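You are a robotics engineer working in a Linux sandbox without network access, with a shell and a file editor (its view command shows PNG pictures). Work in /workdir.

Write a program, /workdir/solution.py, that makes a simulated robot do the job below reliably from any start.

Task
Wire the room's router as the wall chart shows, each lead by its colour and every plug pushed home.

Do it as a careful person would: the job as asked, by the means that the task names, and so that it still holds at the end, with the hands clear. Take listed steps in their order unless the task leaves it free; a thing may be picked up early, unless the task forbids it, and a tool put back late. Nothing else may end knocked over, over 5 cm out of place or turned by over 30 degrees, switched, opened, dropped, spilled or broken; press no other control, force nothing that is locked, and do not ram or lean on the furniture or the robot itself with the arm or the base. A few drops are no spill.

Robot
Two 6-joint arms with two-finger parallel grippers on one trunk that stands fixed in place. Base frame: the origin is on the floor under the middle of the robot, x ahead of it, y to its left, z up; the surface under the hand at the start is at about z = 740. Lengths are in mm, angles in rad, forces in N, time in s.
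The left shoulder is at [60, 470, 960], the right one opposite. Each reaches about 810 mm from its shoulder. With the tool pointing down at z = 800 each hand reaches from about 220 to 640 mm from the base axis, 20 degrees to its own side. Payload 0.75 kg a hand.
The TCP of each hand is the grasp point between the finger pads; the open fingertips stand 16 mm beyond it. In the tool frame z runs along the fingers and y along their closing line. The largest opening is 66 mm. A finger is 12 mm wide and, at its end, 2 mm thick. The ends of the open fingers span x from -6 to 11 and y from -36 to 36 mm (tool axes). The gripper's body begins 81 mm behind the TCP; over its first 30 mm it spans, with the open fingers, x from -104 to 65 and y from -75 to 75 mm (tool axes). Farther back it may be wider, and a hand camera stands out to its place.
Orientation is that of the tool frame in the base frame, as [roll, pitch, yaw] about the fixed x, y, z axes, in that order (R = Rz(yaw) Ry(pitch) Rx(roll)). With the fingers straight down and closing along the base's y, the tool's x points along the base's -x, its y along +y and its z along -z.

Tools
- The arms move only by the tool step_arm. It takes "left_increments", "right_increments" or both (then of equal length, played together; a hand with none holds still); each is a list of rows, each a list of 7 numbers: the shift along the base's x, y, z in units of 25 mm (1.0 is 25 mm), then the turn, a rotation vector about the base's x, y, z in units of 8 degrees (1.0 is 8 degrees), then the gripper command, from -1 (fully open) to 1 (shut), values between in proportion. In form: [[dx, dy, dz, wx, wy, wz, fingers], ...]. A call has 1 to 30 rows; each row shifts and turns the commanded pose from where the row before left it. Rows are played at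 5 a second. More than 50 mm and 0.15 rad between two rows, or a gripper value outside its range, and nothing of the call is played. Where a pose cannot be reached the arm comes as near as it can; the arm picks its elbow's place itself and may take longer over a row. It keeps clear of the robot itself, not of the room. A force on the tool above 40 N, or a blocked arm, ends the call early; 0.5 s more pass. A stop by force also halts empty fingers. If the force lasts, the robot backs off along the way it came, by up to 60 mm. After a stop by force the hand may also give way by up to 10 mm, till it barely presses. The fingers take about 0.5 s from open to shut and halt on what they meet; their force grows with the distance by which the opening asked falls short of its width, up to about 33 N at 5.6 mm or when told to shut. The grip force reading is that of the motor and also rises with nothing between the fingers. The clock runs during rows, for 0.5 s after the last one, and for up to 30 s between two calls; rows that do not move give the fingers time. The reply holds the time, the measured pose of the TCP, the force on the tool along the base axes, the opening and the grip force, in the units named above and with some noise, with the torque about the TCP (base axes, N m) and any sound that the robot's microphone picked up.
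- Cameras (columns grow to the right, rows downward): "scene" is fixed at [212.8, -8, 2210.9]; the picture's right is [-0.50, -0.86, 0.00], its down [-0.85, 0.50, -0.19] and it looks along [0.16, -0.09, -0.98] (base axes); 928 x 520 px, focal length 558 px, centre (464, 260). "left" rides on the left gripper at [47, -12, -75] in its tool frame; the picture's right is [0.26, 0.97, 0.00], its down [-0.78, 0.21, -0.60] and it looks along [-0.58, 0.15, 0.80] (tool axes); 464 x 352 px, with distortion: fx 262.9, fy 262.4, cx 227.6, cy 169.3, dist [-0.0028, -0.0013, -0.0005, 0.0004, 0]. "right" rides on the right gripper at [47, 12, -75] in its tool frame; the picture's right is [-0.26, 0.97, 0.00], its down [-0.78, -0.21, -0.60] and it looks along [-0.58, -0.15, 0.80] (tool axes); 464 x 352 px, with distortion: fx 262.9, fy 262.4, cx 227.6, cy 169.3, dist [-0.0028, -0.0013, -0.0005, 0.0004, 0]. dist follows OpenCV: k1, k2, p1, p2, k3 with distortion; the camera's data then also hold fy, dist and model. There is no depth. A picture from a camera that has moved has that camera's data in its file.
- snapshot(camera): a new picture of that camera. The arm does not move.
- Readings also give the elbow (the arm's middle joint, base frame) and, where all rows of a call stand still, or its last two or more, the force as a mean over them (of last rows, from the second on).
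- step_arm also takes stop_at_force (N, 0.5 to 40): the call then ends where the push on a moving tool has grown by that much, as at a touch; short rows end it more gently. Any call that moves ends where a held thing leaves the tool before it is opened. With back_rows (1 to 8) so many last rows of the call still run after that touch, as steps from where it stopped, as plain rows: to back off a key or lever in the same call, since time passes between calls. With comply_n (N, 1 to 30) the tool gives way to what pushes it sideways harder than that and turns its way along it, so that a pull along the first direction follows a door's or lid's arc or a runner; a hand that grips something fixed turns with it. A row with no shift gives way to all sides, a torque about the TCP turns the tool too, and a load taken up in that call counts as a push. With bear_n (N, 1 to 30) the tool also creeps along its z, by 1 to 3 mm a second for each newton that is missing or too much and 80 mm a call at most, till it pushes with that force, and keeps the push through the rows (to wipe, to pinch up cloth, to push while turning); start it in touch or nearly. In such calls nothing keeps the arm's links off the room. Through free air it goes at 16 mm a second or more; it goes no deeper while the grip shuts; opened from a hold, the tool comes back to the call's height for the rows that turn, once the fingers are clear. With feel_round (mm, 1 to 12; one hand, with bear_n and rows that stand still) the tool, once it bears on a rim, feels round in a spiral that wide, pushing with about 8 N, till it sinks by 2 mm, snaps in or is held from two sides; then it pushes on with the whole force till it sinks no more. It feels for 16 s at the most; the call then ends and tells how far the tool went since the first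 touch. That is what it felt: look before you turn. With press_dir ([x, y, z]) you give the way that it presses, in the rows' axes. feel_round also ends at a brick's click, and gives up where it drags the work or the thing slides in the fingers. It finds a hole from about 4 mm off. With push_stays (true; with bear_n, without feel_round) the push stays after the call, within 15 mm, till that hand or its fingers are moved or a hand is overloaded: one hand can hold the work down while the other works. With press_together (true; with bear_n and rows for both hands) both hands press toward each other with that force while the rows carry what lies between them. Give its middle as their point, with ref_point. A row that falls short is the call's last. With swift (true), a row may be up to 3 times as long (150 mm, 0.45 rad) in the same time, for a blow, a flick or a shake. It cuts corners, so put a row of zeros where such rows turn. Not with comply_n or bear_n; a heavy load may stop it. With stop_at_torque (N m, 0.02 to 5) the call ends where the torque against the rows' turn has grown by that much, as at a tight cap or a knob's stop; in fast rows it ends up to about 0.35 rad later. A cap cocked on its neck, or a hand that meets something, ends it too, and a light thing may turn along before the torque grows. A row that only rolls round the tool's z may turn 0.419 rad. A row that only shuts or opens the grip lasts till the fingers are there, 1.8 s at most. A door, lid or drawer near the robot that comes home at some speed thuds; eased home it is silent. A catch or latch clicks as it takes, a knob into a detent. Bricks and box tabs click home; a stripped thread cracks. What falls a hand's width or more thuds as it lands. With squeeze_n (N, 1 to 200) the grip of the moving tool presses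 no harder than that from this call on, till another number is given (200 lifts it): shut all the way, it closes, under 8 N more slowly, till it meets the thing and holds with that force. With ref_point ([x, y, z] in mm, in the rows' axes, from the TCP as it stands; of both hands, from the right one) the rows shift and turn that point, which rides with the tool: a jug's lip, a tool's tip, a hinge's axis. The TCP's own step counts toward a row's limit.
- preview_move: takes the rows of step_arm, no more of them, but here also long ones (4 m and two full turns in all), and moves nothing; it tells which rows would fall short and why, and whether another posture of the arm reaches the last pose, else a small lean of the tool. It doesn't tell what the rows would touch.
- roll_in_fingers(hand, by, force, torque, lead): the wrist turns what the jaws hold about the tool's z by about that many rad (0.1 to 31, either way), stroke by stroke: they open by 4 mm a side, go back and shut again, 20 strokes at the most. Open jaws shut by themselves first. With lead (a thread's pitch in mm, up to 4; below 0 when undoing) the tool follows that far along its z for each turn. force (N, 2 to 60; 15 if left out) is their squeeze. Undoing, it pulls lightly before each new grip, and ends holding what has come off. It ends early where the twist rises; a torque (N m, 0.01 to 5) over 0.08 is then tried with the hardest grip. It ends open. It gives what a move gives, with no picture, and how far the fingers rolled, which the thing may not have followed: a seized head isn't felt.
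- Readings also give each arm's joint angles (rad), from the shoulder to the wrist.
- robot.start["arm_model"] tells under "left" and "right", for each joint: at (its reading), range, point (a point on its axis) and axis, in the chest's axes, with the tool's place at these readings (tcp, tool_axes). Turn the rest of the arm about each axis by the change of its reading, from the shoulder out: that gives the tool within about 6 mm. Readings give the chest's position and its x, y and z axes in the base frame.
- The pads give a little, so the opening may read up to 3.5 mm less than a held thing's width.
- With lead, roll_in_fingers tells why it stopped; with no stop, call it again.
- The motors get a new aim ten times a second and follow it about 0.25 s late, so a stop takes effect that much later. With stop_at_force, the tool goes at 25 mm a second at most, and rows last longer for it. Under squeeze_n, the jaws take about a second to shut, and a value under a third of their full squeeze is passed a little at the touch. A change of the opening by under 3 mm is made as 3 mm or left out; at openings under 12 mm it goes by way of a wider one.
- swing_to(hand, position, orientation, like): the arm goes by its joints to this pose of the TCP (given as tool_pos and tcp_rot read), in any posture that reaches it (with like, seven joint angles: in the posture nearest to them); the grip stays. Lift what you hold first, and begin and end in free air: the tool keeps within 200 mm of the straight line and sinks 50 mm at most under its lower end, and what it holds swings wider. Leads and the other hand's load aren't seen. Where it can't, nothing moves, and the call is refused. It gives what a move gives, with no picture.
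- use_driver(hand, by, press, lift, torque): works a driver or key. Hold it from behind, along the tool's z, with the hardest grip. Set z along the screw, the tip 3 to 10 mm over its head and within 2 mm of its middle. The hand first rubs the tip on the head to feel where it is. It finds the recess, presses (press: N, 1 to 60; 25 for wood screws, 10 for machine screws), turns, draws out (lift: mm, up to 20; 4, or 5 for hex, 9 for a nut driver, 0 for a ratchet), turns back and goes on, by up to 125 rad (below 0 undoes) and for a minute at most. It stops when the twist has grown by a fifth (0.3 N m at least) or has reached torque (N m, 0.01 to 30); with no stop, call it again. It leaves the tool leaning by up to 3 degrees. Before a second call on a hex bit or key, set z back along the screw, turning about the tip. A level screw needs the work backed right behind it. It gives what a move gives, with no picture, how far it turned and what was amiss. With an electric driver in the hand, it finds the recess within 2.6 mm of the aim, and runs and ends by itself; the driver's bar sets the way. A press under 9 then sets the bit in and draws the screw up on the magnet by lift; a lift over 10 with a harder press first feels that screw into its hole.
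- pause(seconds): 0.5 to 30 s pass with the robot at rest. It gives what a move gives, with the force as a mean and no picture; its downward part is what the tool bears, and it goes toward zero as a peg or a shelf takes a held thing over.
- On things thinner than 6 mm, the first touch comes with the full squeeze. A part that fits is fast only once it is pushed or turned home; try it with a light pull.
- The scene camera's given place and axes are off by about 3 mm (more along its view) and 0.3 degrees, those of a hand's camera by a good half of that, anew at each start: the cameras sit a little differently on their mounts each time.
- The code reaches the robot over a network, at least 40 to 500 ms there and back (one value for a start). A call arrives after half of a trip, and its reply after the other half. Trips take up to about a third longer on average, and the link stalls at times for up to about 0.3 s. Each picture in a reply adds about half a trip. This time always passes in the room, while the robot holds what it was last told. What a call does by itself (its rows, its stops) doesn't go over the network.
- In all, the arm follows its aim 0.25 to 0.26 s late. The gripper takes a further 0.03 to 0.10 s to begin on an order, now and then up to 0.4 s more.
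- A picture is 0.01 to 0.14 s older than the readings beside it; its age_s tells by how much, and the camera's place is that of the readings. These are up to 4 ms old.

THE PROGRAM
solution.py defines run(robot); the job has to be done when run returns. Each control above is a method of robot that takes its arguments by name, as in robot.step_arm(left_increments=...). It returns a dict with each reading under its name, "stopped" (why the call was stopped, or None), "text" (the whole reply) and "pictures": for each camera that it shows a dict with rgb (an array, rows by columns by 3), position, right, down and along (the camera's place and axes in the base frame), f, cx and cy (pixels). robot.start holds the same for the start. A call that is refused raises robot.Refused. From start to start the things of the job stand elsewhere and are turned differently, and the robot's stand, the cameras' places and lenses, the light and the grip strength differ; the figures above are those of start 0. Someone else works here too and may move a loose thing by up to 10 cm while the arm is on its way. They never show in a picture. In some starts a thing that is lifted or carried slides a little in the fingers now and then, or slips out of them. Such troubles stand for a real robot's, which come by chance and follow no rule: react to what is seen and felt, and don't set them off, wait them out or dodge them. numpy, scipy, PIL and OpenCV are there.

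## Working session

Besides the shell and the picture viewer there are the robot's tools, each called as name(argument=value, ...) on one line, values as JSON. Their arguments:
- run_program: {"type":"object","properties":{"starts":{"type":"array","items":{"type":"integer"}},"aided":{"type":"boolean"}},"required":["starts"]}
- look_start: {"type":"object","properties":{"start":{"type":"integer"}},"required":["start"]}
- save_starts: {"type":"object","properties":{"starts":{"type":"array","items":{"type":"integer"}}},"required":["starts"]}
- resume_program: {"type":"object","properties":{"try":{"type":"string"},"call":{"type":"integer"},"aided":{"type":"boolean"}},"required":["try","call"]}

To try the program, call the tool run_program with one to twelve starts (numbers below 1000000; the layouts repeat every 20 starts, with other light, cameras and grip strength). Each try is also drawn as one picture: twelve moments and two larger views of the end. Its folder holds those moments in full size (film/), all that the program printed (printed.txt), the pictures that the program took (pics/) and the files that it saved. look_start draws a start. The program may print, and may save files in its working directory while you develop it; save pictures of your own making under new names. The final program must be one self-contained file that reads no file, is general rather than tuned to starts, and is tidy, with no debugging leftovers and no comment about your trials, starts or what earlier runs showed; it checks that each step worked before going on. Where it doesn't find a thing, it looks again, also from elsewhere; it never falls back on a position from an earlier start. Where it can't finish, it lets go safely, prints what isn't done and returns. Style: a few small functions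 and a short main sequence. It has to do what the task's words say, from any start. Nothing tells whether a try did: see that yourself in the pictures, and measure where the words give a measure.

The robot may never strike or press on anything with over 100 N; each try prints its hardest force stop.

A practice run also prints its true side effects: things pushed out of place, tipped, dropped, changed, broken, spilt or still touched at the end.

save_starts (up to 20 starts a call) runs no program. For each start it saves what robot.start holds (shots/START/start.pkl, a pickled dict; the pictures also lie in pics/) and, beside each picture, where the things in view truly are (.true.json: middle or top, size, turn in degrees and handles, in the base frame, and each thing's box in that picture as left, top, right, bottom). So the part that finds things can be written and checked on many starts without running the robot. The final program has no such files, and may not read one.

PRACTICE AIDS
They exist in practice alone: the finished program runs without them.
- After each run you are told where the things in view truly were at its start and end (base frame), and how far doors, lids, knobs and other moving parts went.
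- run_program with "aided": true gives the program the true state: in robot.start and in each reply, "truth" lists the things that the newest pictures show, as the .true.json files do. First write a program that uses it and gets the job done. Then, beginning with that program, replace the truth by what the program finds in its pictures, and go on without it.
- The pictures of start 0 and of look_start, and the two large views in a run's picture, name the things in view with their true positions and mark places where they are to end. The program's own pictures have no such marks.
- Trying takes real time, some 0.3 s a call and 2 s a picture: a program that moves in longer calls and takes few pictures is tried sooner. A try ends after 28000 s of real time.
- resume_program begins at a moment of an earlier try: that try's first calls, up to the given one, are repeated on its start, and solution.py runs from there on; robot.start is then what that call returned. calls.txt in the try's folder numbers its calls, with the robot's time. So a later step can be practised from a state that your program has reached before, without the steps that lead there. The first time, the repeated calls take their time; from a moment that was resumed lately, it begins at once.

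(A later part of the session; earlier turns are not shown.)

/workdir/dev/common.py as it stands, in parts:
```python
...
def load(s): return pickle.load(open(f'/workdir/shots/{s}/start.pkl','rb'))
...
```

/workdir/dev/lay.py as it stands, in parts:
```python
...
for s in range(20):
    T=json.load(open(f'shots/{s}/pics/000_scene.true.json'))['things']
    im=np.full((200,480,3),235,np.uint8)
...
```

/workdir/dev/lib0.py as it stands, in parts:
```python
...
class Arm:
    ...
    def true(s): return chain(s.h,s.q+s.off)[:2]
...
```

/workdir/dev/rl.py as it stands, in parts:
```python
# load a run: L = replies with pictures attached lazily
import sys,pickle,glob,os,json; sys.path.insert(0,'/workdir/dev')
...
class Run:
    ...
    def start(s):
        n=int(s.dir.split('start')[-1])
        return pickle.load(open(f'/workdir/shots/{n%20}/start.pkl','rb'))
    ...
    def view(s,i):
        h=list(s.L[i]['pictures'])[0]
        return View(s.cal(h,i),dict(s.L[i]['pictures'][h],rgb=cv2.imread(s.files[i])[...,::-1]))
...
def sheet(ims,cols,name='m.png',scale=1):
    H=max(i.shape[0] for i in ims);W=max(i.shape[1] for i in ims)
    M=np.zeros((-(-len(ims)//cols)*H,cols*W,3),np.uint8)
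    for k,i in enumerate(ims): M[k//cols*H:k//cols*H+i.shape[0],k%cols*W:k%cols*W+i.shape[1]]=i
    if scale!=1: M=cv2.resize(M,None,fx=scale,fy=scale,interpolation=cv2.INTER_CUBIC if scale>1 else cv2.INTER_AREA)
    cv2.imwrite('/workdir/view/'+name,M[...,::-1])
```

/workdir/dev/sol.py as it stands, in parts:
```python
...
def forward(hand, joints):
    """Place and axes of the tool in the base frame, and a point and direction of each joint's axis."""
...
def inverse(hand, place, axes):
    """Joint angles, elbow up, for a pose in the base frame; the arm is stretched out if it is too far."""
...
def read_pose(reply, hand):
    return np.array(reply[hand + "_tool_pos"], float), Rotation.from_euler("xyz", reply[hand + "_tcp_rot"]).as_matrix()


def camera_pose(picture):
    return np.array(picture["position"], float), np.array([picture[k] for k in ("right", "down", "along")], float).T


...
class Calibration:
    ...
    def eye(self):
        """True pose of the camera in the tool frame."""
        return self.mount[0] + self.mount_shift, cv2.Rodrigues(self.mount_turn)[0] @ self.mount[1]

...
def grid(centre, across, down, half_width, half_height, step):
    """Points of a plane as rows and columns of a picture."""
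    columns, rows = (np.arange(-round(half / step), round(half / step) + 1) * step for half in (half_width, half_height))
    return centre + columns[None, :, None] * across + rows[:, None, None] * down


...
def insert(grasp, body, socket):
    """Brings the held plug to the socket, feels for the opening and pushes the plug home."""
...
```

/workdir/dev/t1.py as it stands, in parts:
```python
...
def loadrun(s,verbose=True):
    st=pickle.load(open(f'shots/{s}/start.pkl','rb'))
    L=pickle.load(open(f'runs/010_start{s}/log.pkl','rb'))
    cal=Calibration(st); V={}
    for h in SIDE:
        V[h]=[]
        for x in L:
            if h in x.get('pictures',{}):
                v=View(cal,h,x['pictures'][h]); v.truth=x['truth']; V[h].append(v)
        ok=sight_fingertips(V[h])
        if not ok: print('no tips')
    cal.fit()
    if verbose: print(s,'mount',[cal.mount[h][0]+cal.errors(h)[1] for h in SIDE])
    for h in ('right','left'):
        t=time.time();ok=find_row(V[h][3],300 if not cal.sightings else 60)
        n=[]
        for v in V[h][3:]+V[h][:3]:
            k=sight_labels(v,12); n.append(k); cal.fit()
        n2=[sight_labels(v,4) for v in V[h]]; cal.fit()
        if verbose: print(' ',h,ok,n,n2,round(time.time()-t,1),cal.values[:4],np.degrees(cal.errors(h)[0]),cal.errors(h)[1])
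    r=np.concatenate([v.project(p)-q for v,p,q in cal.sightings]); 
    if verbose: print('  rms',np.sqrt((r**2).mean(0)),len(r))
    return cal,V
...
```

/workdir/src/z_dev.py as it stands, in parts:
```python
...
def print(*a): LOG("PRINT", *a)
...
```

View /workdir/view/m.png

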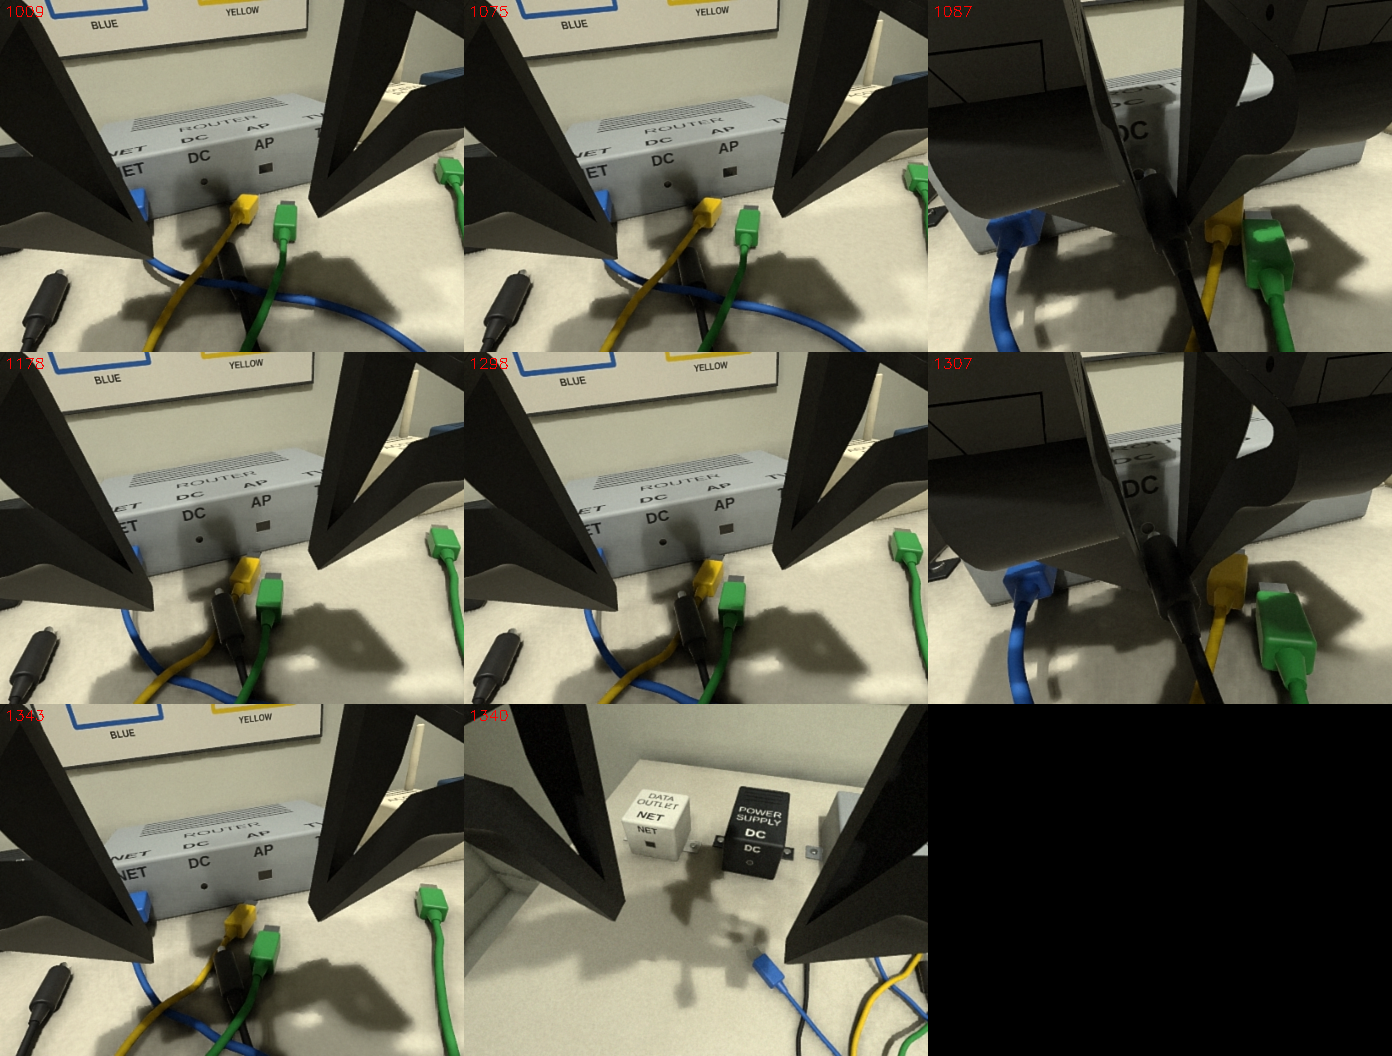

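```bash
cd /workdir; ls shots/0 shots/0/pics; python - <<'E'
import json,glob,numpy as np
Y0=[-165,35,-65,-65,35,-15,35,-65,-65,-65,-15,35,35,-65,-65,-65,-165,-15,-65,-165]
for s in range(20):
    f=glob.glob(f'shots/{s}/**/*scene*.true.json',recursive=True)[0]
    T=json.load(open(f)); T=T if isinstance(T,list) else T.get('things',T)
    out=f'{s:2d} y0 {Y0[s]:4d} '
    for c in ('green','black','blue','yellow'):
        P=sorted([t for t in T if t['name']==c+' plug'],key=lambda t:-t['centre'][1])
        out+=f'| {c[:3]} '+' '.join('(%4d,%4d,%3d)'%(t['centre'][0]-525.5,t['centre'][1]-Y0[s],t['yaw']+90) for t in P)
    print(out)
E
```

```text
shots/0:
pics
start.pkl

shots/0/pics:
000_left.json
000_left.png
000_left.true.json
000_right.json
000_right.png
000_right.true.json
000_scene.json
000_scene.png
000_scene.true.json
 0 y0 -165 | gre ( -33, 390, -7) ( -47, 271, -7)| bla ( -68, 138, -8) ( -84,  19, -8)| blu ( -78, -58,  2) (-106,-174, -2)| yel (-120,-222,-26) (-137,-338,-25)
 1 y0   35 | gre (-136, 252, -7) (-150, 133, -9)| bla ( -28, 147,-18) ( -65,  33,-18)| blu (-108, -85, 18) ( -72,-199, 18)| yel (-147,-227, 32) ( -84,-328, 32)
 2 y0  -65 | gre (-149, 268,  3) (-142, 145,  1)| bla ( -45, 165,  4) ( -30,  45,  7)| blu ( -87, -46, 20) ( -45,-158, 20)| yel ( -35,-241,  0) ( -35,-361,  0)
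 3 y0  -65 | gre ( -33, 419,-28) ( -89, 313,-28)| bla (-147, 117,  7) (-133,  -2,  7)| blu ( -96, -97, -9) (-115,-215, -9)| yel (-122,-266, 15) ( -90,-382, 15)
 4 y0   35 | gre ( -30, 373,-23) ( -78, 263,-23)| bla (-117, 160, 12) ( -92,  43, 12)| blu (-102, -42, 13) ( -74,-159, 13)| yel (-159,-229, 18) (-121,-343, 18)
 5 y0  -15 | gre (-104, 350,-29) (-162, 245,-29)| bla (-131, 110, 37) ( -59,  15, 37)| blu ( -83,-101,  6) ( -69,-221,  6)| yel ( -30,-306,-20) ( -71,-418,-20)
 6 y0   35 | gre ( -82, 238, 35) ( -14, 140, 35)| bla (-109, 167,-14) (-138,  51,-14)| blu (-103,-102,  6) ( -91,-221,  6)| yel ( -56,-287,  3) ( -50,-407,  3)
 7 y0  -65 | gre (-122, 232,-22) (-169, 117,-21)| bla (-107, 184,  6) ( -81,  66,  7)| blu (-118, -27,  9) ( -99,-145,  9)| yel ( -71,-282, 20) ( -30,-394, 20)
 8 y0  -65 | gre (-140, 387, 32) ( -76, 286, 32)| bla (-172, 133, 16) (-138,  18, 16)| blu ( -83, -83, 23) ( -36,-194, 23)| yel (-148,-269,  9) (-130,-387,  9)
 9 y0  -65 | gre (-104, 330,-31) (-166, 228,-31)| bla (-114, 157, 36) ( -44,  60, 36)| blu (-141, -22, 24) ( -92,-132, 23)| yel ( -10,-131,-16) ( -44,-247,-16)
10 y0  -15 | gre ( -88, 385, 17) ( -55, 270, 12)| bla ( -49, 205, -2) ( -63,  87, -5)| blu ( -56,-100,-23) (-103,-210,-23)| yel ( -70,-262,  4) ( -61,-382,  4)
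11 y0   35 | gre (-153, 377,  6) (-140, 258,  6)| bla ( -83,  40,  5) ( -73, -79,  5)| blu (-107, -14,  9) ( -90,-133,  9)| yel ( -31,-175,-15) ( -60,-292,-15)
12 y0   35 | gre ( -95, 379,-11) (-119, 262,-11)| bla (-115, 115,-37) (-187,  19,-37)| blu ( -77, -42, 10) ( -55,-160, 10)| yel (-125,-250, 21) ( -83,-362, 21)
13 y0  -65 | gre ( -42, 407, -3) ( -49, 287, -3)| bla ( -83, 131,  2) ( -78,  11,  2)| blu ( -63, -37, 28) ( -20,-150, 24)| yel (-102,-139,-33) (-148,-242,-26)
14 y0  -65 | gre ( -94, 245, 25) ( -41, 137, 26)| bla (-121, 153,-12) (-146,  36,-12)| blu ( -88, -58, 23) ( -41,-169, 23)| yel (-126,-247, 17) ( -91,-361, 17)
15 y0  -65 | gre (-132, 385, -5) (-142, 266, -5)| bla (-110, 178,  7) ( -95,  59,  7)| blu ( -53, -77, -8) ( -70,-195, -8)| yel (-136,-288, 18) ( -99,-403, 18)
16 y0 -165 | gre (-138, 264, 32) ( -83, 164, 32)| bla (  -1, 151,-34) ( -68,  51,-36)| blu (-137,   0, 27) ( -83,-107, 27)| yel ( -78,-238, -4) ( -87,-358, -4)
17 y0  -15 | gre ( -90, 414,-18) (-127, 300,-18)| bla (-105, 142,-20) (-147,  30,-20)| blu ( -57, -27,-30) (-117,-131,-30)| yel ( -39,-161,-34) (-105,-261,-34)
18 y0  -65 | gre ( -87, 323,-18) (-124, 209,-18)| bla (-127, 130,  9) (-108,  11,  9)| blu (-126, -76, 11) (-124,-196,  9)| yel (-123,-273,-30) (-152,-400,-27)
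19 y0 -165 | gre ( -16, 424,-37) ( -88, 327,-37)| bla ( -45, 147,-21) ( -89,  35,-21)| blu ( -75, -53,  5) ( -64,-172,  5)| yel (-114,-221, 30) ( -55,-325, 30)
```

```bash
cd /workdir; python - <<'E'
import json,glob,numpy as np,pickle,cv2,sys
sys.path.insert(0,'dev')
from rl import *
Y0=[-165,35,-65,-65,35,-15,35,-65,-65,-65,-15,35,35,-65,-65,-65,-165,-15,-65,-165]
ims=[]
for s in range(20):
    T=json.load(open(f'shots/{s}/pics/000_scene.true.json')); T=T if isinstance(T,list) else T.get('things',T)
    o=[(t['name'][:3],t['centre'][2],[c[2] for c in t['corners']]) for t in T if 'lead' in t['name'] and (t['centre'][2]>743 or max(c[2] for c in t['corners'])>747)]
    o+=[(t['name'],t['centre'][2],t['tilt']) for t in T if 'plug' in t['name'] and (t['centre'][2]!=747 or t['tilt']!=90)]
    print(s,o)
    if s in (1,2,6,7,9,11,13,14,16,17):
        p=pickle.load(open(f'shots/{s}/start.pkl','rb'))['pictures']['scene']
        pos,ax=camera_pose(p); G=grid(np.array([400,Y0[s],745.]),-Y,-X,460,180,1.35)
        r=(G-pos)@ax; px=r[...,:2]/r[...,2:]*p['f']+[p['cx'],p['cy']]
        im=cv2.remap(np.asarray(p['rgb']),px.astype(np.float32),None,cv2.INTER_CUBIC); im=np.clip(im*230./np.percentile(im,95),0,255).astype(np.uint8)
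        cv2.putText(im,str(s),(4,16),0,.6,(255,0,0),2); ims.append(im)
sheet(ims,2)
E
```

```text
0 [('blu', 744.0, [747.0, 747.0, 742.0, 748.0]), ('yel', 744.0, [747.0, 748.0, 742.0, 742.0]), ('yellow plug', 747.0, 88)]
1 [('gre', 744.0, [748.0, 747.0, 742.0, 742.0]), ('green plug', 747.0, 88)]
2 [('gre', 743.0, [742.0, 748.0, 747.0, 742.0]), ('green plug', 747.0, 88)]
3 []
4 []
5 []
6 [('gre', 744.0, [742.0, 747.0, 747.0, 743.0])]
7 [('bla', 744.0, [742.0, 747.0, 747.0, 746.0])]
8 []
9 [('blu', 744.0, [745.0, 747.0, 747.0, 742.0])]
10 []
11 [('blu', 744.0, [745.0, 748.0, 747.0, 742.0]), ('bla', 744.0, [745.0, 747.0, 747.0, 744.0]), ('blue plug', 747.0, 89)]
12 []
13 [('blu', 744.0, [742.0, 747.0, 747.0, 745.0])]
14 [('gre', 744.0, [742.0, 747.0, 747.0, 746.0])]
15 []
16 [('gre', 744.0, [743.0, 748.0, 747.0, 742.0]), ('green plug', 747.0, 89)]
17 [('blu', 745.0, [747.0, 747.0, 747.0, 743.0])]
18 [('blu', 744.0, [747.0, 747.0, 747.0, 742.0]), ('yel', 744.0, [747.0, 747.0, 743.0, 742.0]), ('yellow plug', 747.0, 89)]
19 []
```

View /workdir/view/m.png

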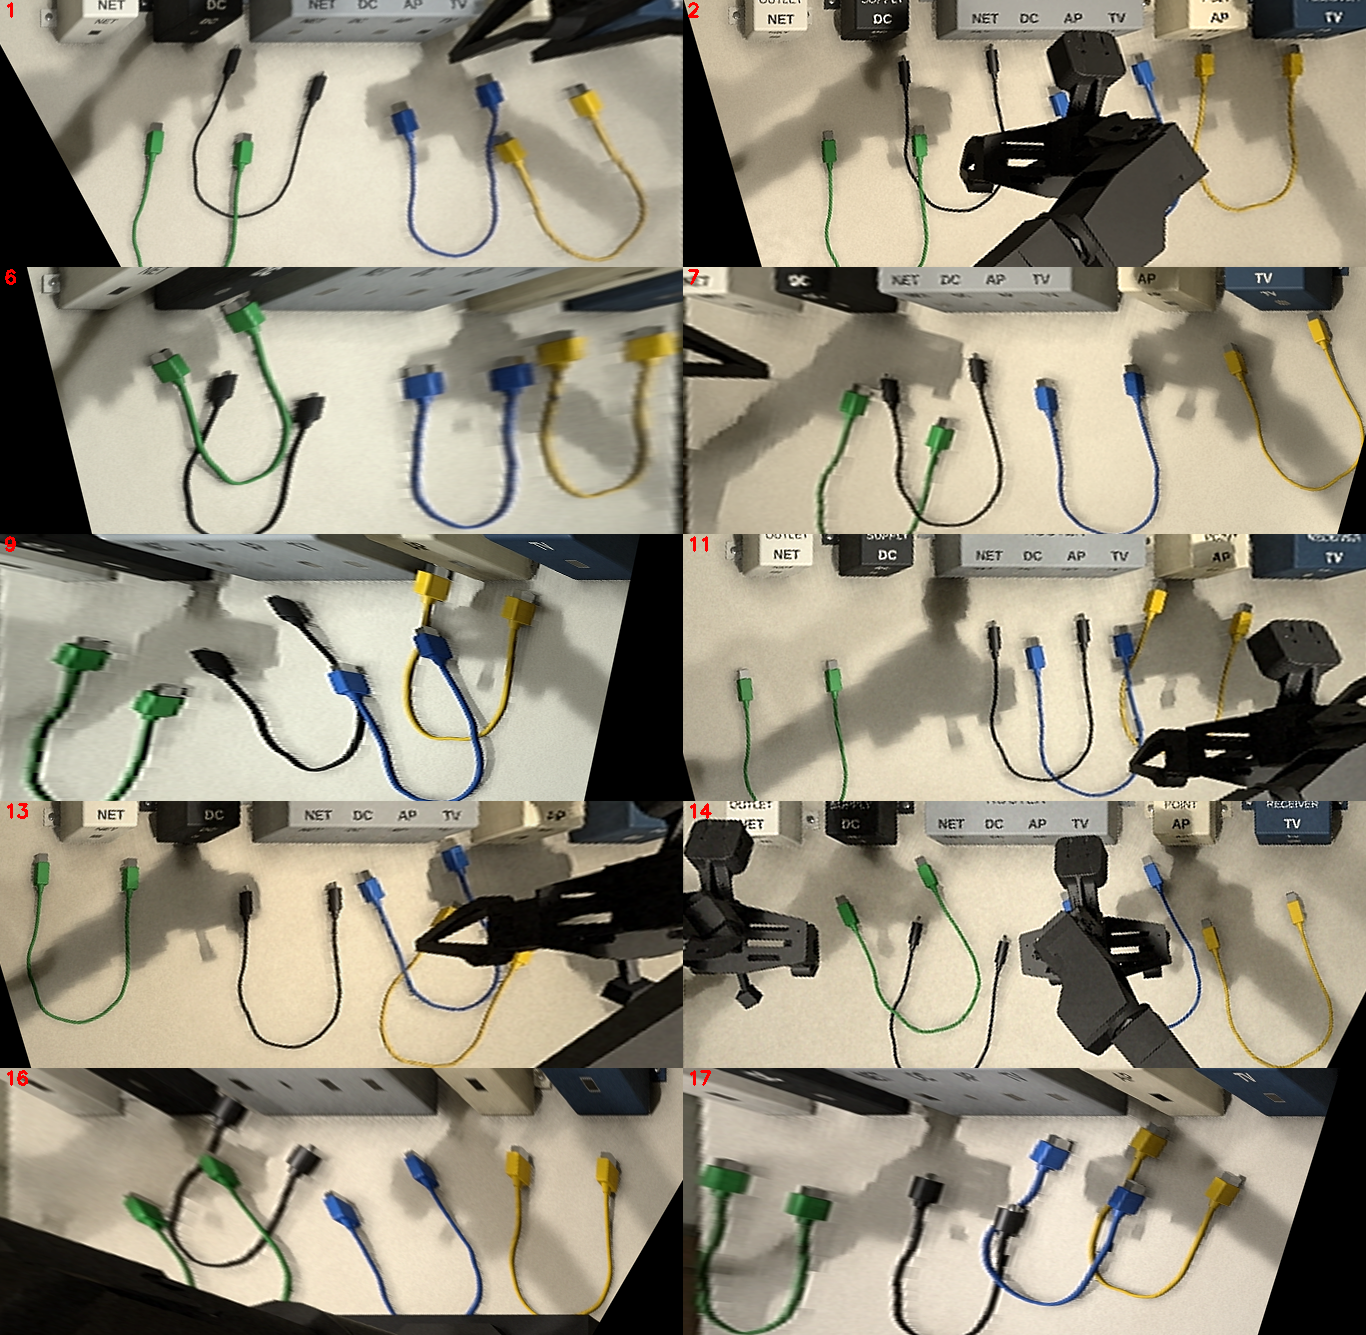

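```bash
cd /workdir
cat > dev/servo.py <<'E'
import sys; sys.path.insert(0,'dev')
from rl import *
def series(name,h):
    R=Run(name); st=R.start(); P,A=read_pose(st,h); out=[]; q0=inverse(h,P,A); c0=q0.copy()
    for i,r in enumerate(R.L):
        if r['call'][0]!='step_arm' or h+'_increments' not in r['call'][1]: continue
        rows=np.array(r['call'][1][h+'_increments']); path=[]
        for w in rows:
            P=P+25*w[:3]; A=Rotation.from_rotvec(w[3:6]*8,degrees=True).as_matrix()@A; path.append(inverse(h,P,A))
        q=inverse(h,*read_pose(r,h))
        bad=bool(r['stopped']) or 'reach' in r['text']
        out.append(dict(i=i,path=np.array(path),q=q,q0=q0,c0=c0,bad=bad,F=np.array(r[h+'_ft_force']),w=r[h+'_width'],n=len(rows)))
        if r['stopped']: P,A=read_pose(r,h)
        q0=q; c0=inverse(h,P,A)
    return out
if __name__=='__main__':
    ims=[]
    np.set_printoptions(precision=1,suppress=True,linewidth=200)
    for h in ('left','right'):
        S=series('011_start0',h)
        print(h,len(S),[s['i'] for s in S if s['bad']])
        for s in S[:45]:
            print(s['i'],s['n'],'dc',(s['path'][-1]-s['c0'])*1e3,'lead',(s['path'][-1]-s['q'])*1e3,'q',s['q'].round(1))
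        break
E
python dev/servo.py | sed 's/  */ /g'
```

```text
left 400 []
1 10 dc [ 173.7 -798.7 1259.1 473.5 -799.1 -41.3] lead [ -1.6 -6.8 15. 14.8 -11.9 -22.3] q [-0.8 -1.3 1.6 0.5 1. -1. ]
3 7 dc [-203.3 401.3 -546.4 21.5 233.5 -128.3] lead [ -0.5 23.6 -28.6 1.1 14.6 -8.9] q [-1. -1. 1.1 0.5 1.2 -1.2]
5 9 dc [ 79.9 309.7 53.6 -35.5 -342.5 -91.9] lead [ 2. 23.4 -34.2 -5.2 7. -1.6] q [-1. -0.7 1.2 0.5 0.9 -1.3]
6 2 dc [ -0.2 3.3 -23.7 -5.1 -1.7 12.7] lead [ 0.6 21.8 -27.9 -1.7 9.9 -2.6] q [-1. -0.6 1.1 0.5 0.9 -1.3]
8 7 dc [ 249.6 -254. 382.9 -275.9 -86.3 385.2] lead [ -0.3 -1.8 -13.2 0.2 5.7 -3.7] q [-0.7 -0.9 1.5 0.2 0.8 -0.9]
10 11 dc [ 342.1 -623.2 366.4 -154.5 332.7 455.2] lead [ -6.4 4.7 12.9 13.7 -11.7 -16.1] q [-0.4 -1.5 1.8 0. 1.1 -0.4]
31 14 dc [ -634.9 841.1 -1129.7 -31.2 393.1 -616. ] lead [ 1. 14.2 -13.2 -5.6 3.5 4.1] q [-1. -0.7 0.7 -0. 1.5 -1. ]
33 6 dc [ 146.9 -381.7 613.2 -5.1 -249.8 150.5] lead [ -0.2 -11.2 8.4 -0.7 -10.9 2.8] q [-0.9 -1. 1.3 -0. 1.3 -0.9]
35 6 dc [ 209.6 -259.5 360.5 5.1 -114.2 209.7] lead [ -2.1 2.8 9. 10.8 -15.7 -5.1] q [-0.6 -1.3 1.7 -0. 1.2 -0.7]
37 6 dc [ 285.3 -204.9 170.1 42.6 -48.7 267.7] lead [ -3.5 0.5 25.6 16.2 -30.1 -7.4] q [-0.4 -1.5 1.8 0. 1.1 -0.4]
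60 11 dc [-567.9 610.6 -737.1 -32.2 234.1 -551.6] lead [ -0.4 24.2 -22.1 -2.6 6.9 1.1] q [-0.9 -0.9 1.2 0. 1.3 -1. ]
62 5 dc [ 170.4 -286.2 403.3 -13.8 -133.5 168.8] lead [ -0.9 -2.8 11.9 1.3 -18.2 -1.5] q [-0.8 -1.2 1.5 -0. 1.2 -0.8]
64 8 dc [ 395.5 -316.4 337.9 41.5 -103.1 379.5] lead [ -5. 3.8 13.2 16.7 -19.2 -13.8] q [-0.4 -1.5 1.9 0. 1.1 -0.4]
90 11 dc [-552.4 584.4 -712. -31.6 232.5 -538.1] lead [ 0.7 20. -15.2 -2.1 4.7 -2.1] q [-0.9 -0.9 1.2 -0. 1.3 -0.9]
92 5 dc [ 158.3 -268.9 378.8 -9.1 -130.2 155.6] lead [ -0.7 1.2 5.4 1.3 -12. -1.7] q [-0.8 -1.2 1.5 -0. 1.2 -0.8]
94 8 dc [ 393.8 -316.7 326.9 41. -96.1 381.6] lead [ -6.4 1.8 19.9 17. -27.5 -15.9] q [-0.4 -1.5 1.8 0. 1.1 -0.4]
119 11 dc [-552.7 583.7 -701.1 -29.5 220.5 -540.3] lead [ -0.9 28.2 -25.4 -0.3 6.3 -1.1] q [-0.9 -0.9 1.2 -0. 1.3 -0.9]
121 5 dc [ 156.7 -262.5 366.8 -10.1 -124.4 158.5] lead [ -0. -0.7 10.7 4.9 -17.7 -0.7] q [-0.8 -1.2 1.5 -0. 1.2 -0.8]
123 13 dc [-289.8 699.4 -683.1 472.6 -22.3 -844.1] lead [ 2.1 34.5 -53.3 -10.9 18.7 9.3] q [-1.1 -0.5 0.9 0.5 1.1 -1.6]
124 2 dc [ 5.9 3.9 -31. -15. 22.6 11.9] lead [ 7.6 28. -45.8 -18.2 14.4 8.8] q [-1.1 -0.5 0.9 0.5 1.2 -1.6]
126 4 dc [ 62. 82.5 -18.3 9.2 -90. 21.1] lead [ 3.6 30.1 -51.6 -13.3 12.7 13.4] q [-1. -0.4 0.9 0.5 1.1 -1.6]
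127 2 dc [ -5.9 -26.2 16.8 1.2 -1.2 2.1] lead [ 3.9 4. -34.8 -16.5 12. 15.8] q [-1. -0.4 0.9 0.5 1.1 -1.6]
128 7 dc [ 5.9 49.2 4.9 6.5 -25.5 -15.9] lead [ 3.3 34.9 -43.1 -13.4 20.2 6.5] q [-1. -0.4 0.9 0.5 1.1 -1.6]
129 5 dc [ -6. 21.6 -18.6 3.3 -11.3 -12.4] lead [ -0.2 32. -45.1 -14.4 9.9 7.9] q [-1. -0.4 0.8 0.5 1. -1.6]
130 5 dc [0. 0. 0. 0. 0. 0.] lead [ 1.3 32.2 -45.4 -14.5 10.2 7.6] q [-1. -0.4 0.8 0.5 1. -1.6]
131 10 dc [ -16.5 -172.2 -22.4 -37. 163.1 70.2] lead [ 3. -14.8 -25.6 -14. 2.8 4.6] q [-1. -0.5 0.8 0.4 1.2 -1.6]
132 2 dc [ 6. -25. 23.9 5.7 -14.3 -3.7] lead [ 7.8 -10.7 -16.3 -10.4 0.4 4.6] q [-1. -0.5 0.8 0.4 1.2 -1.6]
133 13 dc [ 238. -400.7 818.1 49.5 -612.8 394.8] lead [ 1.5 -2.2 -7.4 2.8 -0.1 -2.3] q [-0.8 -0.9 1.6 0.5 0.6 -1.2]
134 2 dc [ -8.5 25.1 6.7 48.3 -5.9 -43.9] lead [ -1.3 23.1 -18.2 2.4 4.2 -5.9] q [-0.8 -0.9 1.6 0.5 0.6 -1.2]
135 9 dc [ -2.9 156.4 12.4 139.6 -123.4 -167.9] lead [ 0.5 28.4 -20.8 -2.6 5.4 3.9] q [-0.8 -0.8 1.7 0.7 0.5 -1.4]
136 5 dc [ 5.9 28.9 -17.9 25. -15.8 -26. ] lead [ 0.2 34.5 -38.9 1.3 10.8 -3.3] q [-0.8 -0.8 1.7 0.7 0.4 -1.4]
137 3 dc [ -5.9 6.2 -15.6 2.7 9.7 -4. ] lead [ -3.6 30.4 -35.5 -4.9 17.4 6.3] q [-0.8 -0.8 1.6 0.7 0.4 -1.4]
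138 5 dc [0. 0. 0. 0. 0. 0.] lead [ -3.8 28.4 -28.5 9.2 7.8 -11.4] q [-0.8 -0.8 1.6 0.7 0.5 -1.4]
139 6 dc [ -6.9 -120.2 20.8 -102.1 79.9 113.4] lead [ -4.9 -0.4 -13.7 4.1 12.2 -5.9] q [-0.8 -0.9 1.6 0.6 0.5 -1.3]
140 5 dc [ -16. -148.6 3.9 -102.4 126.5 111.7] lead [ -0.8 2.4 -13.5 1.5 4. -4.2] q [-0.8 -1. 1.6 0.5 0.7 -1.2]
141 10 dc [ 427.7 -495.7 218.6 -470.4 440.4 766.8] lead [ -7.8 7.2 10. 16.8 -9.7 -14.5] q [-0.4 -1.5 1.8 0. 1.1 -0.4]
147 11 dc [-550.7 585.5 -701.7 -36.1 223.6 -529.8] lead [-2.6 14.2 -5. -5.9 -2.9 -0.8] q [-0.9 -0.9 1.2 -0. 1.3 -0.9]
149 5 dc [ 161. -272.8 394.7 -6.6 -146.2 159. ] lead [ 1.3 -9.2 17.2 0.5 -20.3 4.1] q [-0.8 -1.2 1.5 -0. 1.2 -0.8]
151 8 dc [ 396.9 -322.5 331.5 40.1 -99.7 387.5] lead [ -4.7 4. 20.8 15.1 -32.6 -13.9] q [-0.4 -1.5 1.9 0. 1.1 -0.4]
196 9 dc [-454.4 404.8 -430.9 -22.5 120.9 -452.4] lead [ -0. 23.2 -10.8 -3.5 -5.5 -1.3] q [-0.8 -1.1 1.5 0. 1.2 -0.9]
198 3 dc [ 63.9 -93. 110.3 -16.6 -30.6 70.6] lead [-0.3 -0.9 3.1 0.8 -8.7 5.7] q [-0.8 -1.2 1.6 -0. 1.2 -0.8]
200 12 dc [ -153.6 464. -234.7 508.1 -128.7 -1140.1] lead [ 3.1 23.8 -22.2 -5.8 -1.7 -4.5] q [-0.9 -0.8 1.3 0.5 1. -1.9]
202 4 dc [ 76.1 77.6 28.7 34.3 -109.3 -2.6] lead [ 4.8 25. -11.5 -9.3 -7.3 3. ] q [-0.8 -0.7 1.4 0.5 0.9 -1.9]
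203 4 dc [ 2.1 34.3 -17.2 9.4 -29.5 -18. ] lead [ 7.3 26. -24.5 -12. -4.8 4.7] q [-0.8 -0.6 1.4 0.5 0.9 -1.9]
204 5 dc [ 2.5 17.8 -2.5 -2.2 -13.6 -9.2] lead [ 8.5 29.5 -26.8 -17.6 -3.7 10.5] q [-0.8 -0.6 1.4 0.6 0.9 -2. ]
```

```bash
cd /workdir; cat > dev/servo2.py <<'E'
from servo import *
np.set_printoptions(precision=1,suppress=True,linewidth=200)
def grav(h,q):
    p,A,H=forward(h,q); up=(H[2][0]-H[1][0])/306; fo=(H[4][0]-H[2][0])/300
    F=np.zeros((6,4))
    for j,(piv,ax) in enumerate(H):
        F[j]=[np.cross(ax,u)[2]*ok for u,ok in ((up,j<=1),(fo,j<=2),(A[:,2],1),(A[:,0],1))]
    return F
if __name__=='__main__':
  for name in sys.argv[1:]:
    for h in ('left','right'):
        S=series(name,h); 
        k=next((i for i,s in enumerate(S) if s['bad']),len(S)); S=S[:k]
        print(name,h,len(S))
        for j in range(6):
            A=[];b=[]
            for s in S:
                dq=s['q'][j]-s['q0'][j]; pth=np.r_[s['c0'][j],s['path'][:,j]]; d=np.diff(pth)[:-1]
                if abs(dq)<0.02 or (np.sign(d)!=np.sign(dq)).any() or abs(s['F']).max()>14: continue
                A.append(np.r_[1,grav(h,s['q'])[j],np.sign(dq),np.sign(dq)*grav(h,s['q'])[j][2 if j>2 else j-1],dq]); b.append(s['path'][-1,j]-s['q'][j])
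            A=np.array(A);b=np.array(b)*1e3
            x=np.linalg.solve(A.T@A+1e-3*np.eye(A.shape[1]),A.T@b); r=b-A@x
            x2=np.linalg.lstsq(A[:,[0,5]],b,rcond=None)[0]
            print(j,len(b),'const,gu,gf,gh,gx,sign,sign*g,dq',x,'sd',r.std().round(1),'| simple',x2,(b-A[:,[0,5]]@x2).std().round(1))
E
cd dev; python servo2.py 011_start0
```

```text
011_start0 left 400
0 178 const,gu,gf,gh,gx,sign,sign*g,dq [6.2 0.  0.  0.  0.  0.6 0.  0.6] sd 4.4 | simple [6.1 0.8] 4.4
1 298 const,gu,gf,gh,gx,sign,sign*g,dq [ 53.2  11.6  47.9  -4.8  -2.3   1.8 -17.9   1.6] sd 4.5 | simple [ 8.5 13. ] 7.3
2 155 const,gu,gf,gh,gx,sign,sign*g,dq [-55.7   0.  -36.8  30.5  33.7   6.7  -1.4  -0.4] sd 6.7 | simple [-2.7 10. ] 10.7
3 165 const,gu,gf,gh,gx,sign,sign*g,dq [ 22.7   0.    0.  -31.3  33.3  -2.3  -4.2   7.6] sd 6.7 | simple [-3.1 -1.6] 9.5
4 258 const,gu,gf,gh,gx,sign,sign*g,dq [  1.4   0.    0.  -38.3 -14.    2.4   4.1   9.9] sd 7.1 | simple [-1.1  4.4] 8.5
5 271 const,gu,gf,gh,gx,sign,sign*g,dq [  9.3   0.    0.    0.  132.4  -1.    0.   -0.2] sd 8.4 | simple [ 4.9 -1.4] 8.5
011_start0 right 682
0 253 const,gu,gf,gh,gx,sign,sign*g,dq [0.9 0.  0.  0.  0.  1.7 0.  0.5] sd 3.4 | simple [1.  1.8] 3.4
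1 375 const,gu,gf,gh,gx,sign,sign*g,dq [  1.2   9.8   8.8  -4.7   3.4   7.4 -11.9  -0.1] sd 4.0 | simple [-6.8 12.7] 5.8
2 262 const,gu,gf,gh,gx,sign,sign*g,dq [17.8  0.  22.5 46.8  8.7  3.8 -1.9  5.1] sd 8.3 | simple [-3.5  8.7] 9.8
3 265 const,gu,gf,gh,gx,sign,sign*g,dq [-7.   0.   0.  -8.5 17.7 -2.1 -0.1 12.7] sd 7.4 | simple [3.7 0.8] 8.7
4 333 const,gu,gf,gh,gx,sign,sign*g,dq [ -6.2   0.    0.  -23.8  -3.3   3.3   1.6   4.2] sd 6.6 | simple [-4.6  4.4] 6.9
5 390 const,gu,gf,gh,gx,sign,sign*g,dq [  2.8   0.    0.    0.  -95.3   0.8   0.    3.5] sd 9.5 | simple [-1.1  1.6] 9.8
```

```bash
cd /workdir/dev; python - <<'E' | sed 's/  */ /g'
from servo import *
np.set_printoptions(precision=1,suppress=True,linewidth=200)
h='left'; S=series('011_start0',h); R=Run('011_start0')
for s in S:
    if 236<=s['i']<296:
        pc,Ac,_=forward(h,s['path'][-1]); p,A,_=forward(h,s['q']); r=R.L[s['i']]
        print(s['i'],s['n'],'dt',round(r['time']-R.L[s['i']-1]['time'],1),'p',p.round(),'dc',((s['path'][-1]-s['c0'])*1e3).round().astype(int),'lead',((s['path'][-1]-s['q'])*1e3).round().astype(int),'xyz',pc-p,Rotation.from_matrix(Ac@A.T).as_rotvec()*1e3,s['F'].round().astype(int))
E
```

```text
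Traceback (most recent call last):
  File "<stdin>", line 7, in <module>
KeyError: 'time'
```

```bash
cd /workdir/dev; python - <<'E' | sed 's/  */ /g'
from servo import *
np.set_printoptions(precision=1,suppress=True,linewidth=200)
h='left'; S=series('011_start0',h); R=Run('011_start0')
for s in S:
    if 236<=s['i']<296:
        pc,Ac,_=forward(h,s['path'][-1]); p,A,_=forward(h,s['q']); r=R.L[s['i']]
        print(s['i'],s['n'],'p',p.round(),'dc',((s['path'][-1]-s['c0'])*1e3).round().astype(int),'lead',((s['path'][-1]-s['q'])*1e3).round().astype(int),'xyz',pc-p,(Rotation.from_matrix(Ac@A.T).as_rotvec()*1e3).round(),s['F'].round().astype(int))
E
```

```text
237 3 p [351. 190. 944.] dc [ 59 -74 115 6 -39 56] lead [ 6 -3 8 5 -11 10] xyz [ 2.2 2.6 -1.1] [-0. -8. -6.] [ 4 -4 -1]
239 11 p [414. 155. 823.] dc [ -145 432 -165 517 -187 -1088] lead [ 4 26 -25 -9 1 2] xyz [ 3.2 -3. -6.4] [-3. 7. 8.] [-3 5 1]
241 4 p [440. 173. 783.] dc [ 74 87 -4 31 -106 -1] lead [ 9 23 -22 -10 -11 6] xyz [ 4.9 -2.1 -6.7] [-11. 4. 5.] [-4 4 2]
242 6 p [440. 175. 766.] dc [ 3 35 15 14 -35 -23] lead [ 8 25 -12 -11 -8 3] xyz [ 1.4 1.3 -10. ] [-2. 13. 10.] [0 0 2]
243 5 p [440. 173. 758.] dc [ -6 18 -18 7 -14 -13] lead [ 6 25 -28 -14 -6 8] xyz [ 4.3 -3.7 -6.4] [-11. 5. 6.] [-3 4 2]
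244 5 p [440. 172. 758.] dc [0 0 0 0 0 0] lead [ 8 25 -29 -22 -4 19] xyz [ 3.8 -3.1 -6.7] [-10. 13. 3.] [-3 2 2]
245 9 p [434. 164. 845.] dc [ -23 -205 -17 -67 177 98] lead [ 7 -11 -14 -13 -7 5] xyz [ 4.9 -3.9 8. ] [-30. -10. 6.] [ 0 0 -4]
246 10 p [442. 174. 835.] dc [ 91 -111 266 -9 -433 641] lead [ 5 -2 -2 11 -7 -10] xyz [3.8 0.6 2.4] [ -7. -11. 5.] [ 4 -5 -3]
247 3 p [441. 179. 831.] dc [ -8 26 16 55 -3 -52] lead [ -1 24 -6 15 1 -15] xyz [ 0.4 0.7 -8.8] [14. 5. 3.] [ 1 -1 2]
248 8 p [438. 177. 770.] dc [ -7 144 12 148 -122 -173] lead [ 1 27 -11 7 3 -5] xyz [-0. 1.5 -9.8] [15. 9. 1.] [1 0 1]
249 5 p [438. 177. 760.] dc [ 6 26 -18 22 -16 -21] lead [ 4 28 -24 13 3 -12] xyz [ 5.2 -0.6 -6.9] [ 6. -2. 7.] [-3 2 2]
250 5 p [439. 177. 760.] dc [0 0 0 0 0 0] lead [ 4 27 -20 11 2 -11] xyz [ 4.2 -0. -7.1] [6. 0. 7.] [-3 3 2]
251 6 p [434. 176. 798.] dc [ -13 -126 27 -101 73 108] lead [ 1 -1 -9 6 7 -7] xyz [ 2.9 -1. 3. ] [-1. -8. 5.] [ 3 -4 -4]
252 5 p [429. 176. 858.] dc [ -15 -144 -19 -110 132 121] lead [ -5 -6 -13 14 1 -16] xyz [ 3.6 -4.5 7.2] [-11. -20. 2.] [ 1 2 -4]
253 7 p [351. 156. 945.] dc [ -20 -114 -215 -509 575 339] lead [ 0 -8 -2 2 -5 3] xyz [ 1.5 -0.8 4. ] [ -9. -11. -3.] [ 0 -1 -4]
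255 3 p [350. 189. 945.] dc [ 59 -72 120 -2 -39 63] lead [ 5 -4 8 3 -9 7] xyz [ 1.5 2.2 -0.7] [-1. -6. -2.] [ 5 -5 0]
257 11 p [413. 156. 824.] dc [ -142 421 -144 530 -208 -1067] lead [ 4 24 -23 -11 -1 5] xyz [ 2.9 -3.1 -6.1] [-4. 8. 6.] [-3 5 1]
259 4 p [438. 173. 783.] dc [ 74 91 -9 29 -104 5] lead [ 10 25 -25 -14 -7 14] xyz [ 4.9 -1.7 -6.9] [-8. 9. 3.] [-2 2 2]
260 5 p [439. 173. 764.] dc [ 5 36 -2 13 -34 -20] lead [ 13 19 -23 -18 -8 16] xyz [ 5.6 -1.1 -4.9] [-14. 8. 8.] [-4 4 2]
261 5 p [440. 174. 758.] dc [ 3 18 0 -2 -15 -11] lead [ 12 23 -21 -16 -8 11] xyz [ 4.3 -0.3 -7.2] [-10. 10. 9.] [-5 4 8]
262 5 p [440. 173. 758.] dc [0 0 0 0 0 0] lead [ 10 23 -20 -14 -5 10] xyz [ 3.7 -0. -7.1] [-6. 10. 8.] [-2 1 6]
263 9 p [436. 168. 842.] dc [ -21 -205 -21 -80 183 113] lead [ 4 -19 -6 -11 -7 8] xyz [ 3.1 -3.5 9.8] [-28. -10. -0.] [ 0 1 -3]
264 9 p [442. 175. 836.] dc [ 80 -111 255 2 -417 603] lead [ 3 -4 -4 6 3 -6] xyz [2.8 0.6 3.4] [-2. -8. 6.] [ 4 -5 -3]
265 3 p [441. 179. 834.] dc [-11 25 10 55 8 -55] lead [ -1 20 -5 11 5 -13] xyz [-0. 1.5 -7.7] [15. 7. 6.] [ 1 -2 0]
266 8 p [436. 179. 770.] dc [ -4 149 13 145 -131 -173] lead [ 3 25 -13 4 -2 -8] xyz [ 1.8 0.4 -8. ] [5. 6. 6.] [-1 1 3]
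267 5 p [438. 177. 761.] dc [ 6 28 -18 26 -19 -29] lead [ 4 29 -26 12 5 -15] xyz [ 5.3 -0.6 -7.1] [ 6. -1. 10.] [-2 2 2]
268 5 p [440. 177. 762.] dc [0 0 0 0 0 0] lead [ 4 27 -22 10 4 -14] xyz [ 4.3 0. -7.3] [ 6. 1. 10.] [-5 3 2]
269 6 p [436. 176. 797.] dc [ -12 -126 27 -100 74 107] lead [ -1 -7 -2 11 2 -10] xyz [ 1.9 -0.8 4.2] [ -2. -11. 1.] [ 3 -4 -3]
270 5 p [424. 179. 858.] dc [ -15 -151 2 -109 128 123] lead [ 1 -5 -7 8 -6 -11] xyz [ 3.8 -2.6 5. ] [-14. -15. 4.] [ 1 0 -4]
271 7 p [350. 157. 944.] dc [ -18 -107 -230 -509 573 344] lead [ 5 -6 -4 1 -2 4] xyz [3. 0.4 4. ] [-9. -9. 1.] [ 0 0 -3]
273 3 p [351. 190. 944.] dc [ 60 -69 115 -2 -39 61] lead [ 6 -5 10 2 -11 10] xyz [ 1.2 2.6 -1. ] [-2. -5. -5.] [ 4 -4 0]
275 11 p [411. 155. 822.] dc [ -148 421 -141 529 -209 -1068] lead [ 6 22 -21 -9 -2 2] xyz [ 3.6 -2.2 -5.5] [-5. 6. 9.] [-4 5 1]
277 4 p [438. 172. 783.] dc [ 75 94 -21 27 -89 -18] lead [ 12 20 -20 -12 -12 9] xyz [ 5.5 -0.9 -5.9] [-13. 5. 7.] [-2 3 2]
278 6 p [439. 174. 766.] dc [ 6 35 15 13 -36 -21] lead [ 13 22 -11 -13 -7 12] xyz [ 2.4 3.1 -8.9] [-0. 15. 9.] [ 0 -1 2]
279 4 p [440. 173. 758.] dc [ 0 18 -18 -1 -14 -9] lead [ 12 20 -20 -14 -11 11] xyz [ 4.9 -0.8 -6. ] [-12. 7. 7.] [-5 5 5]
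280 5 p [440. 172. 758.] dc [0 0 0 0 0 0] lead [ 12 20 -20 -18 -7 15] xyz [ 4.3 -0.3 -5.9] [-10. 11. 7.] [-2 3 2]
281 9 p [435. 165. 843.] dc [ -23 -203 -20 -71 179 105] lead [ 8 -18 -6 -8 -9 5] xyz [ 4.7 -2.4 9.6] [-29. -13. 3.] [ 0 1 -4]
282 10 p [441. 175. 836.] dc [ 87 -114 265 -3 -430 634] lead [10 -3 -4 -2 -5 6] xyz [4.5 1.5 2.6] [-8. -6. 4.] [ 4 -5 -3]
283 3 p [441. 178. 835.] dc [ -8 25 10 47 -2 -44] lead [ 4 23 -4 13 -2 -8] xyz [ 1.4 2.6 -9.1] [15. 6. 2.] [0 0 2]
284 8 p [439. 179. 769.] dc [ -6 151 12 159 -122 -182] lead [ 1 26 -14 7 2 -7] xyz [ 1.3 0.6 -8.7] [10. 6. 3.] [0 0 1]
285 5 p [438. 178. 760.] dc [ -2 26 -18 24 -16 -29] lead [ 1 29 -27 12 2 -15] xyz [ 4.8 -2.6 -6.6] [ 3. -3. 6.] [-3 3 1]
286 5 p [439. 176. 760.] dc [0 0 0 0 0 0] lead [ 3 27 -25 -5 7 4] xyz [ 4. -1. -6.6] [7. 4. 6.] [-3 3 2]
287 6 p [435. 176. 798.] dc [ -9 -126 31 -88 67 92] lead [ 0 -3 -5 15 3 -17] xyz [ 2.9 -0.6 3.2] [ -3. -12. 6.] [ 3 -3 -3]
288 5 p [424. 177. 856.] dc [ -15 -147 1 -112 126 123] lead [ 4 -5 -7 8 -6 -9] xyz [ 4.5 -1.3 4.9] [-12. -15. 5.] [ 1 -1 -2]
289 7 p [351. 157. 944.] dc [ -15 -110 -235 -521 583 356] lead [ 4 -6 -5 0 -2 6] xyz [ 2.4 -0.3 4.1] [-10. -9. -2.] [ 0 0 -3]
291 3 p [352. 189. 945.] dc [ 59 -70 115 -4 -39 63] lead [ 8 -8 13 -1 -12 10] xyz [ 1.2 3.2 -0.7] [-5. -5. -1.] [ 4 -6 0]
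293 11 p [413. 153. 820.] dc [ -146 423 -143 529 -209 -1069] lead [ 8 17 -18 -9 1 7] xyz [ 3.8 -0.6 -4.1] [-2. 7. 8.] [-3 5 1]
295 4 p [440. 173. 783.] dc [ 76 89 -11 32 -101 8] lead [ 11 21 -21 -16 -8 19] xyz [ 4.6 -1. -6.1] [-9. 11. 1.] [-4 4 2]
```

```bash
cd /workdir/dev; cat > servo3.py <<'E'
from servo2 import *
import pickle
np.set_printoptions(precision=2,suppress=True,linewidth=200)
def prep(name,h):
    S=series(name,h); R=Run(name)
    for s in S:
        s['g']=grav(h,s['q']); s['g0']=grav(h,s['q0']); p=forward(h,s['q'])[0]; p0=forward(h,s['q0'])[0]
        s['free']=min(p[2],p0[2])>764 and max(p[0],p0[0])<(484 if s['w']<20 else 600) and not s['bad'] and abs(s['path'][-1]-s['c0']).max()>0
        s['J']=np.array([np.cross(ax,p-piv) for piv,ax in forward(h,s['q'])[2]])
    return S
def sim(S,j,x,mode):
    # lead = b*z+sag ; Dahl in terms of command travel
    b0,b1,sig=x[:3]; z=0; out=[]
    for s in S:
        sag0,sag1=s['g0'][j]@x[3:7],s['g'][j]@x[3:7]
        gm=lambda g:abs(g[j]@[1,1,.4,0]) if j<3 else abs(g[j][2])
        B0,B1=b0+b1*gm(s['g0']),b0+b1*gm(s['g'])
        z0=z; pth=np.r_[s['c0'][j],s['path'][:,j]]*1e3
        d=np.diff(pth); d=d[d!=0]
        if len(d):
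            cut=np.flatnonzero(np.diff(np.sign(d)))+1
            for seg in np.split(d,cut):
                t=seg.sum(); sg=np.sign(t)
                if mode=='exp': z=sg+(z-sg)*np.exp(-abs(t)/(abs(sig)*max(B1,.5)))
                else: z=np.clip(z+t/(abs(sig)*max(B1,.5)),-1,1)
        pred=B1*z-B0*z0+sag1-sag0
        act=((s['path'][-1,j]-s['q'][j])-(s['c0'][j]-s['q0'][j]))*1e3
        out.append(act-pred)
    return np.array(out)
if __name__=='__main__':
  for h in ('left','right'):
    S=prep(sys.argv[1],h); ok=np.array([s['free'] for s in S]); small=np.array([abs(s['path'][-1]-s['c0']).max()<.06 for s in S])&ok
    print(h,ok.sum(),small.sum())
    for j in range(6):
        for mode in ('exp','lin'):
            f=lambda x:np.r_[sim(S,j,x,mode)[ok],.05*x]
            x=least_squares(f,[5,0,1.2,0,0,0,0],loss='soft_l1',f_scale=3,max_nfev=25).x; r=sim(S,j,x,mode)
            print(j,mode,x,'sd',r[ok].std().round(1),'small',r[small].std().round(1),'mad small',np.median(abs(r[small])).round(1))
E
time python servo3.py 011_start0
```

```text
left 280 63
0 exp [0.99 0.   0.79 0.   0.   0.   0.  ] sd 3.3 small 2.2 mad small 1.4
0 lin [ 0.99  0.   -0.96  0.    0.    0.    0.  ] sd 3.3 small 2.2 mad small 1.4
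1 exp [-0.15 10.04  0.91 23.69 43.75 -0.51  2.29] sd 4.2 small 2.5 mad small 1.3
1 lin [ 3.63  7.6  -0.96 25.95 45.06 -0.05  2.34] sd 4.2 small 2.5 mad small 1.4
2 exp [-10.57  20.51   1.05  -0.   -52.67  21.56  12.67] sd 6.8 small 3.6 mad small 1.9
2 lin [-11.38  20.93   0.74   0.   -52.2   19.79  13.83] sd 6.9 small 3.7 mad small 1.9
3 exp [  0.78  -1.88   2.44  -0.     0.   -22.02  39.39] sd 5.6 small 4.9 mad small 3.0
3 lin [  0.76  -1.92   8.38  -0.     0.   -21.8   39.28] sd 5.6 small 4.9 mad small 2.8
4 exp [ 10.33 -43.08   8.    -0.     0.   -25.17 -20.06] sd 7.2 small 4.0 mad small 3.7
4 lin [  9.08 -32.01   5.55  -0.     0.   -18.46 -19.06] sd 7.4 small 3.9 mad small 3.5
5 exp [ -1.97   0.   437.93  -0.    -0.     0.   120.19] sd 7.5 small 5.6 mad small 2.6
5 lin [ -2.48  -0.   529.88   0.     0.     0.    67.85] sd 7.4 small 5.4 mad small 2.3
right 732 213
0 exp [ 1.59  0.   -0.84  0.    0.    0.    0.  ] sd 7.6 small 2.1 mad small 1.3
0 lin [ 1.63  0.   -1.37  0.    0.    0.    0.  ] sd 7.6 small 2.1 mad small 1.3
1 exp [-2.76 11.9   1.04 19.44 24.03 -3.44 -0.36] sd 4.7 small 2.8 mad small 1.9
1 lin [-2.17 11.09  1.01 16.64 22.71 -0.94  1.05] sd 4.5 small 2.3 mad small 1.2
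2 exp [  2.87   5.31   1.46   0.   -29.86  15.23   5.25] sd 7.5 small 4.0 mad small 2.3
2 lin [  0.08   7.12   0.83  -0.   -27.21  18.8    8.5 ] sd 7.6 small 4.2 mad small 2.6
3 exp [ 0.83  2.46  0.94 -0.   -0.    9.64 30.63] sd 21.6 small 8.1 mad small 5.0
3 lin [ 0.86  2.52  1.55  0.   -0.    9.66 30.69] sd 21.6 small 8.1 mad small 5.1
4 exp [  5.97 -19.29   2.26  -0.     0.   -34.22  -4.87] sd 8.6 small 5.2 mad small 3.4
4 lin [  6.24 -20.25   2.4   -0.    -0.   -35.6   -4.88] sd 8.5 small 5.1 mad small 3.4
5 exp [   1.94   -0.     12.24    0.      0.      0.   -150.47] sd 23.4 small 9.0 mad small 5.5
5 lin [   1.23    0.      0.13    0.      0.      0.   -129.51] sd 23.3 small 9.0 mad small 5.7
real	0m54.798s
user	0m54.054s
sys	0m0.069s
```

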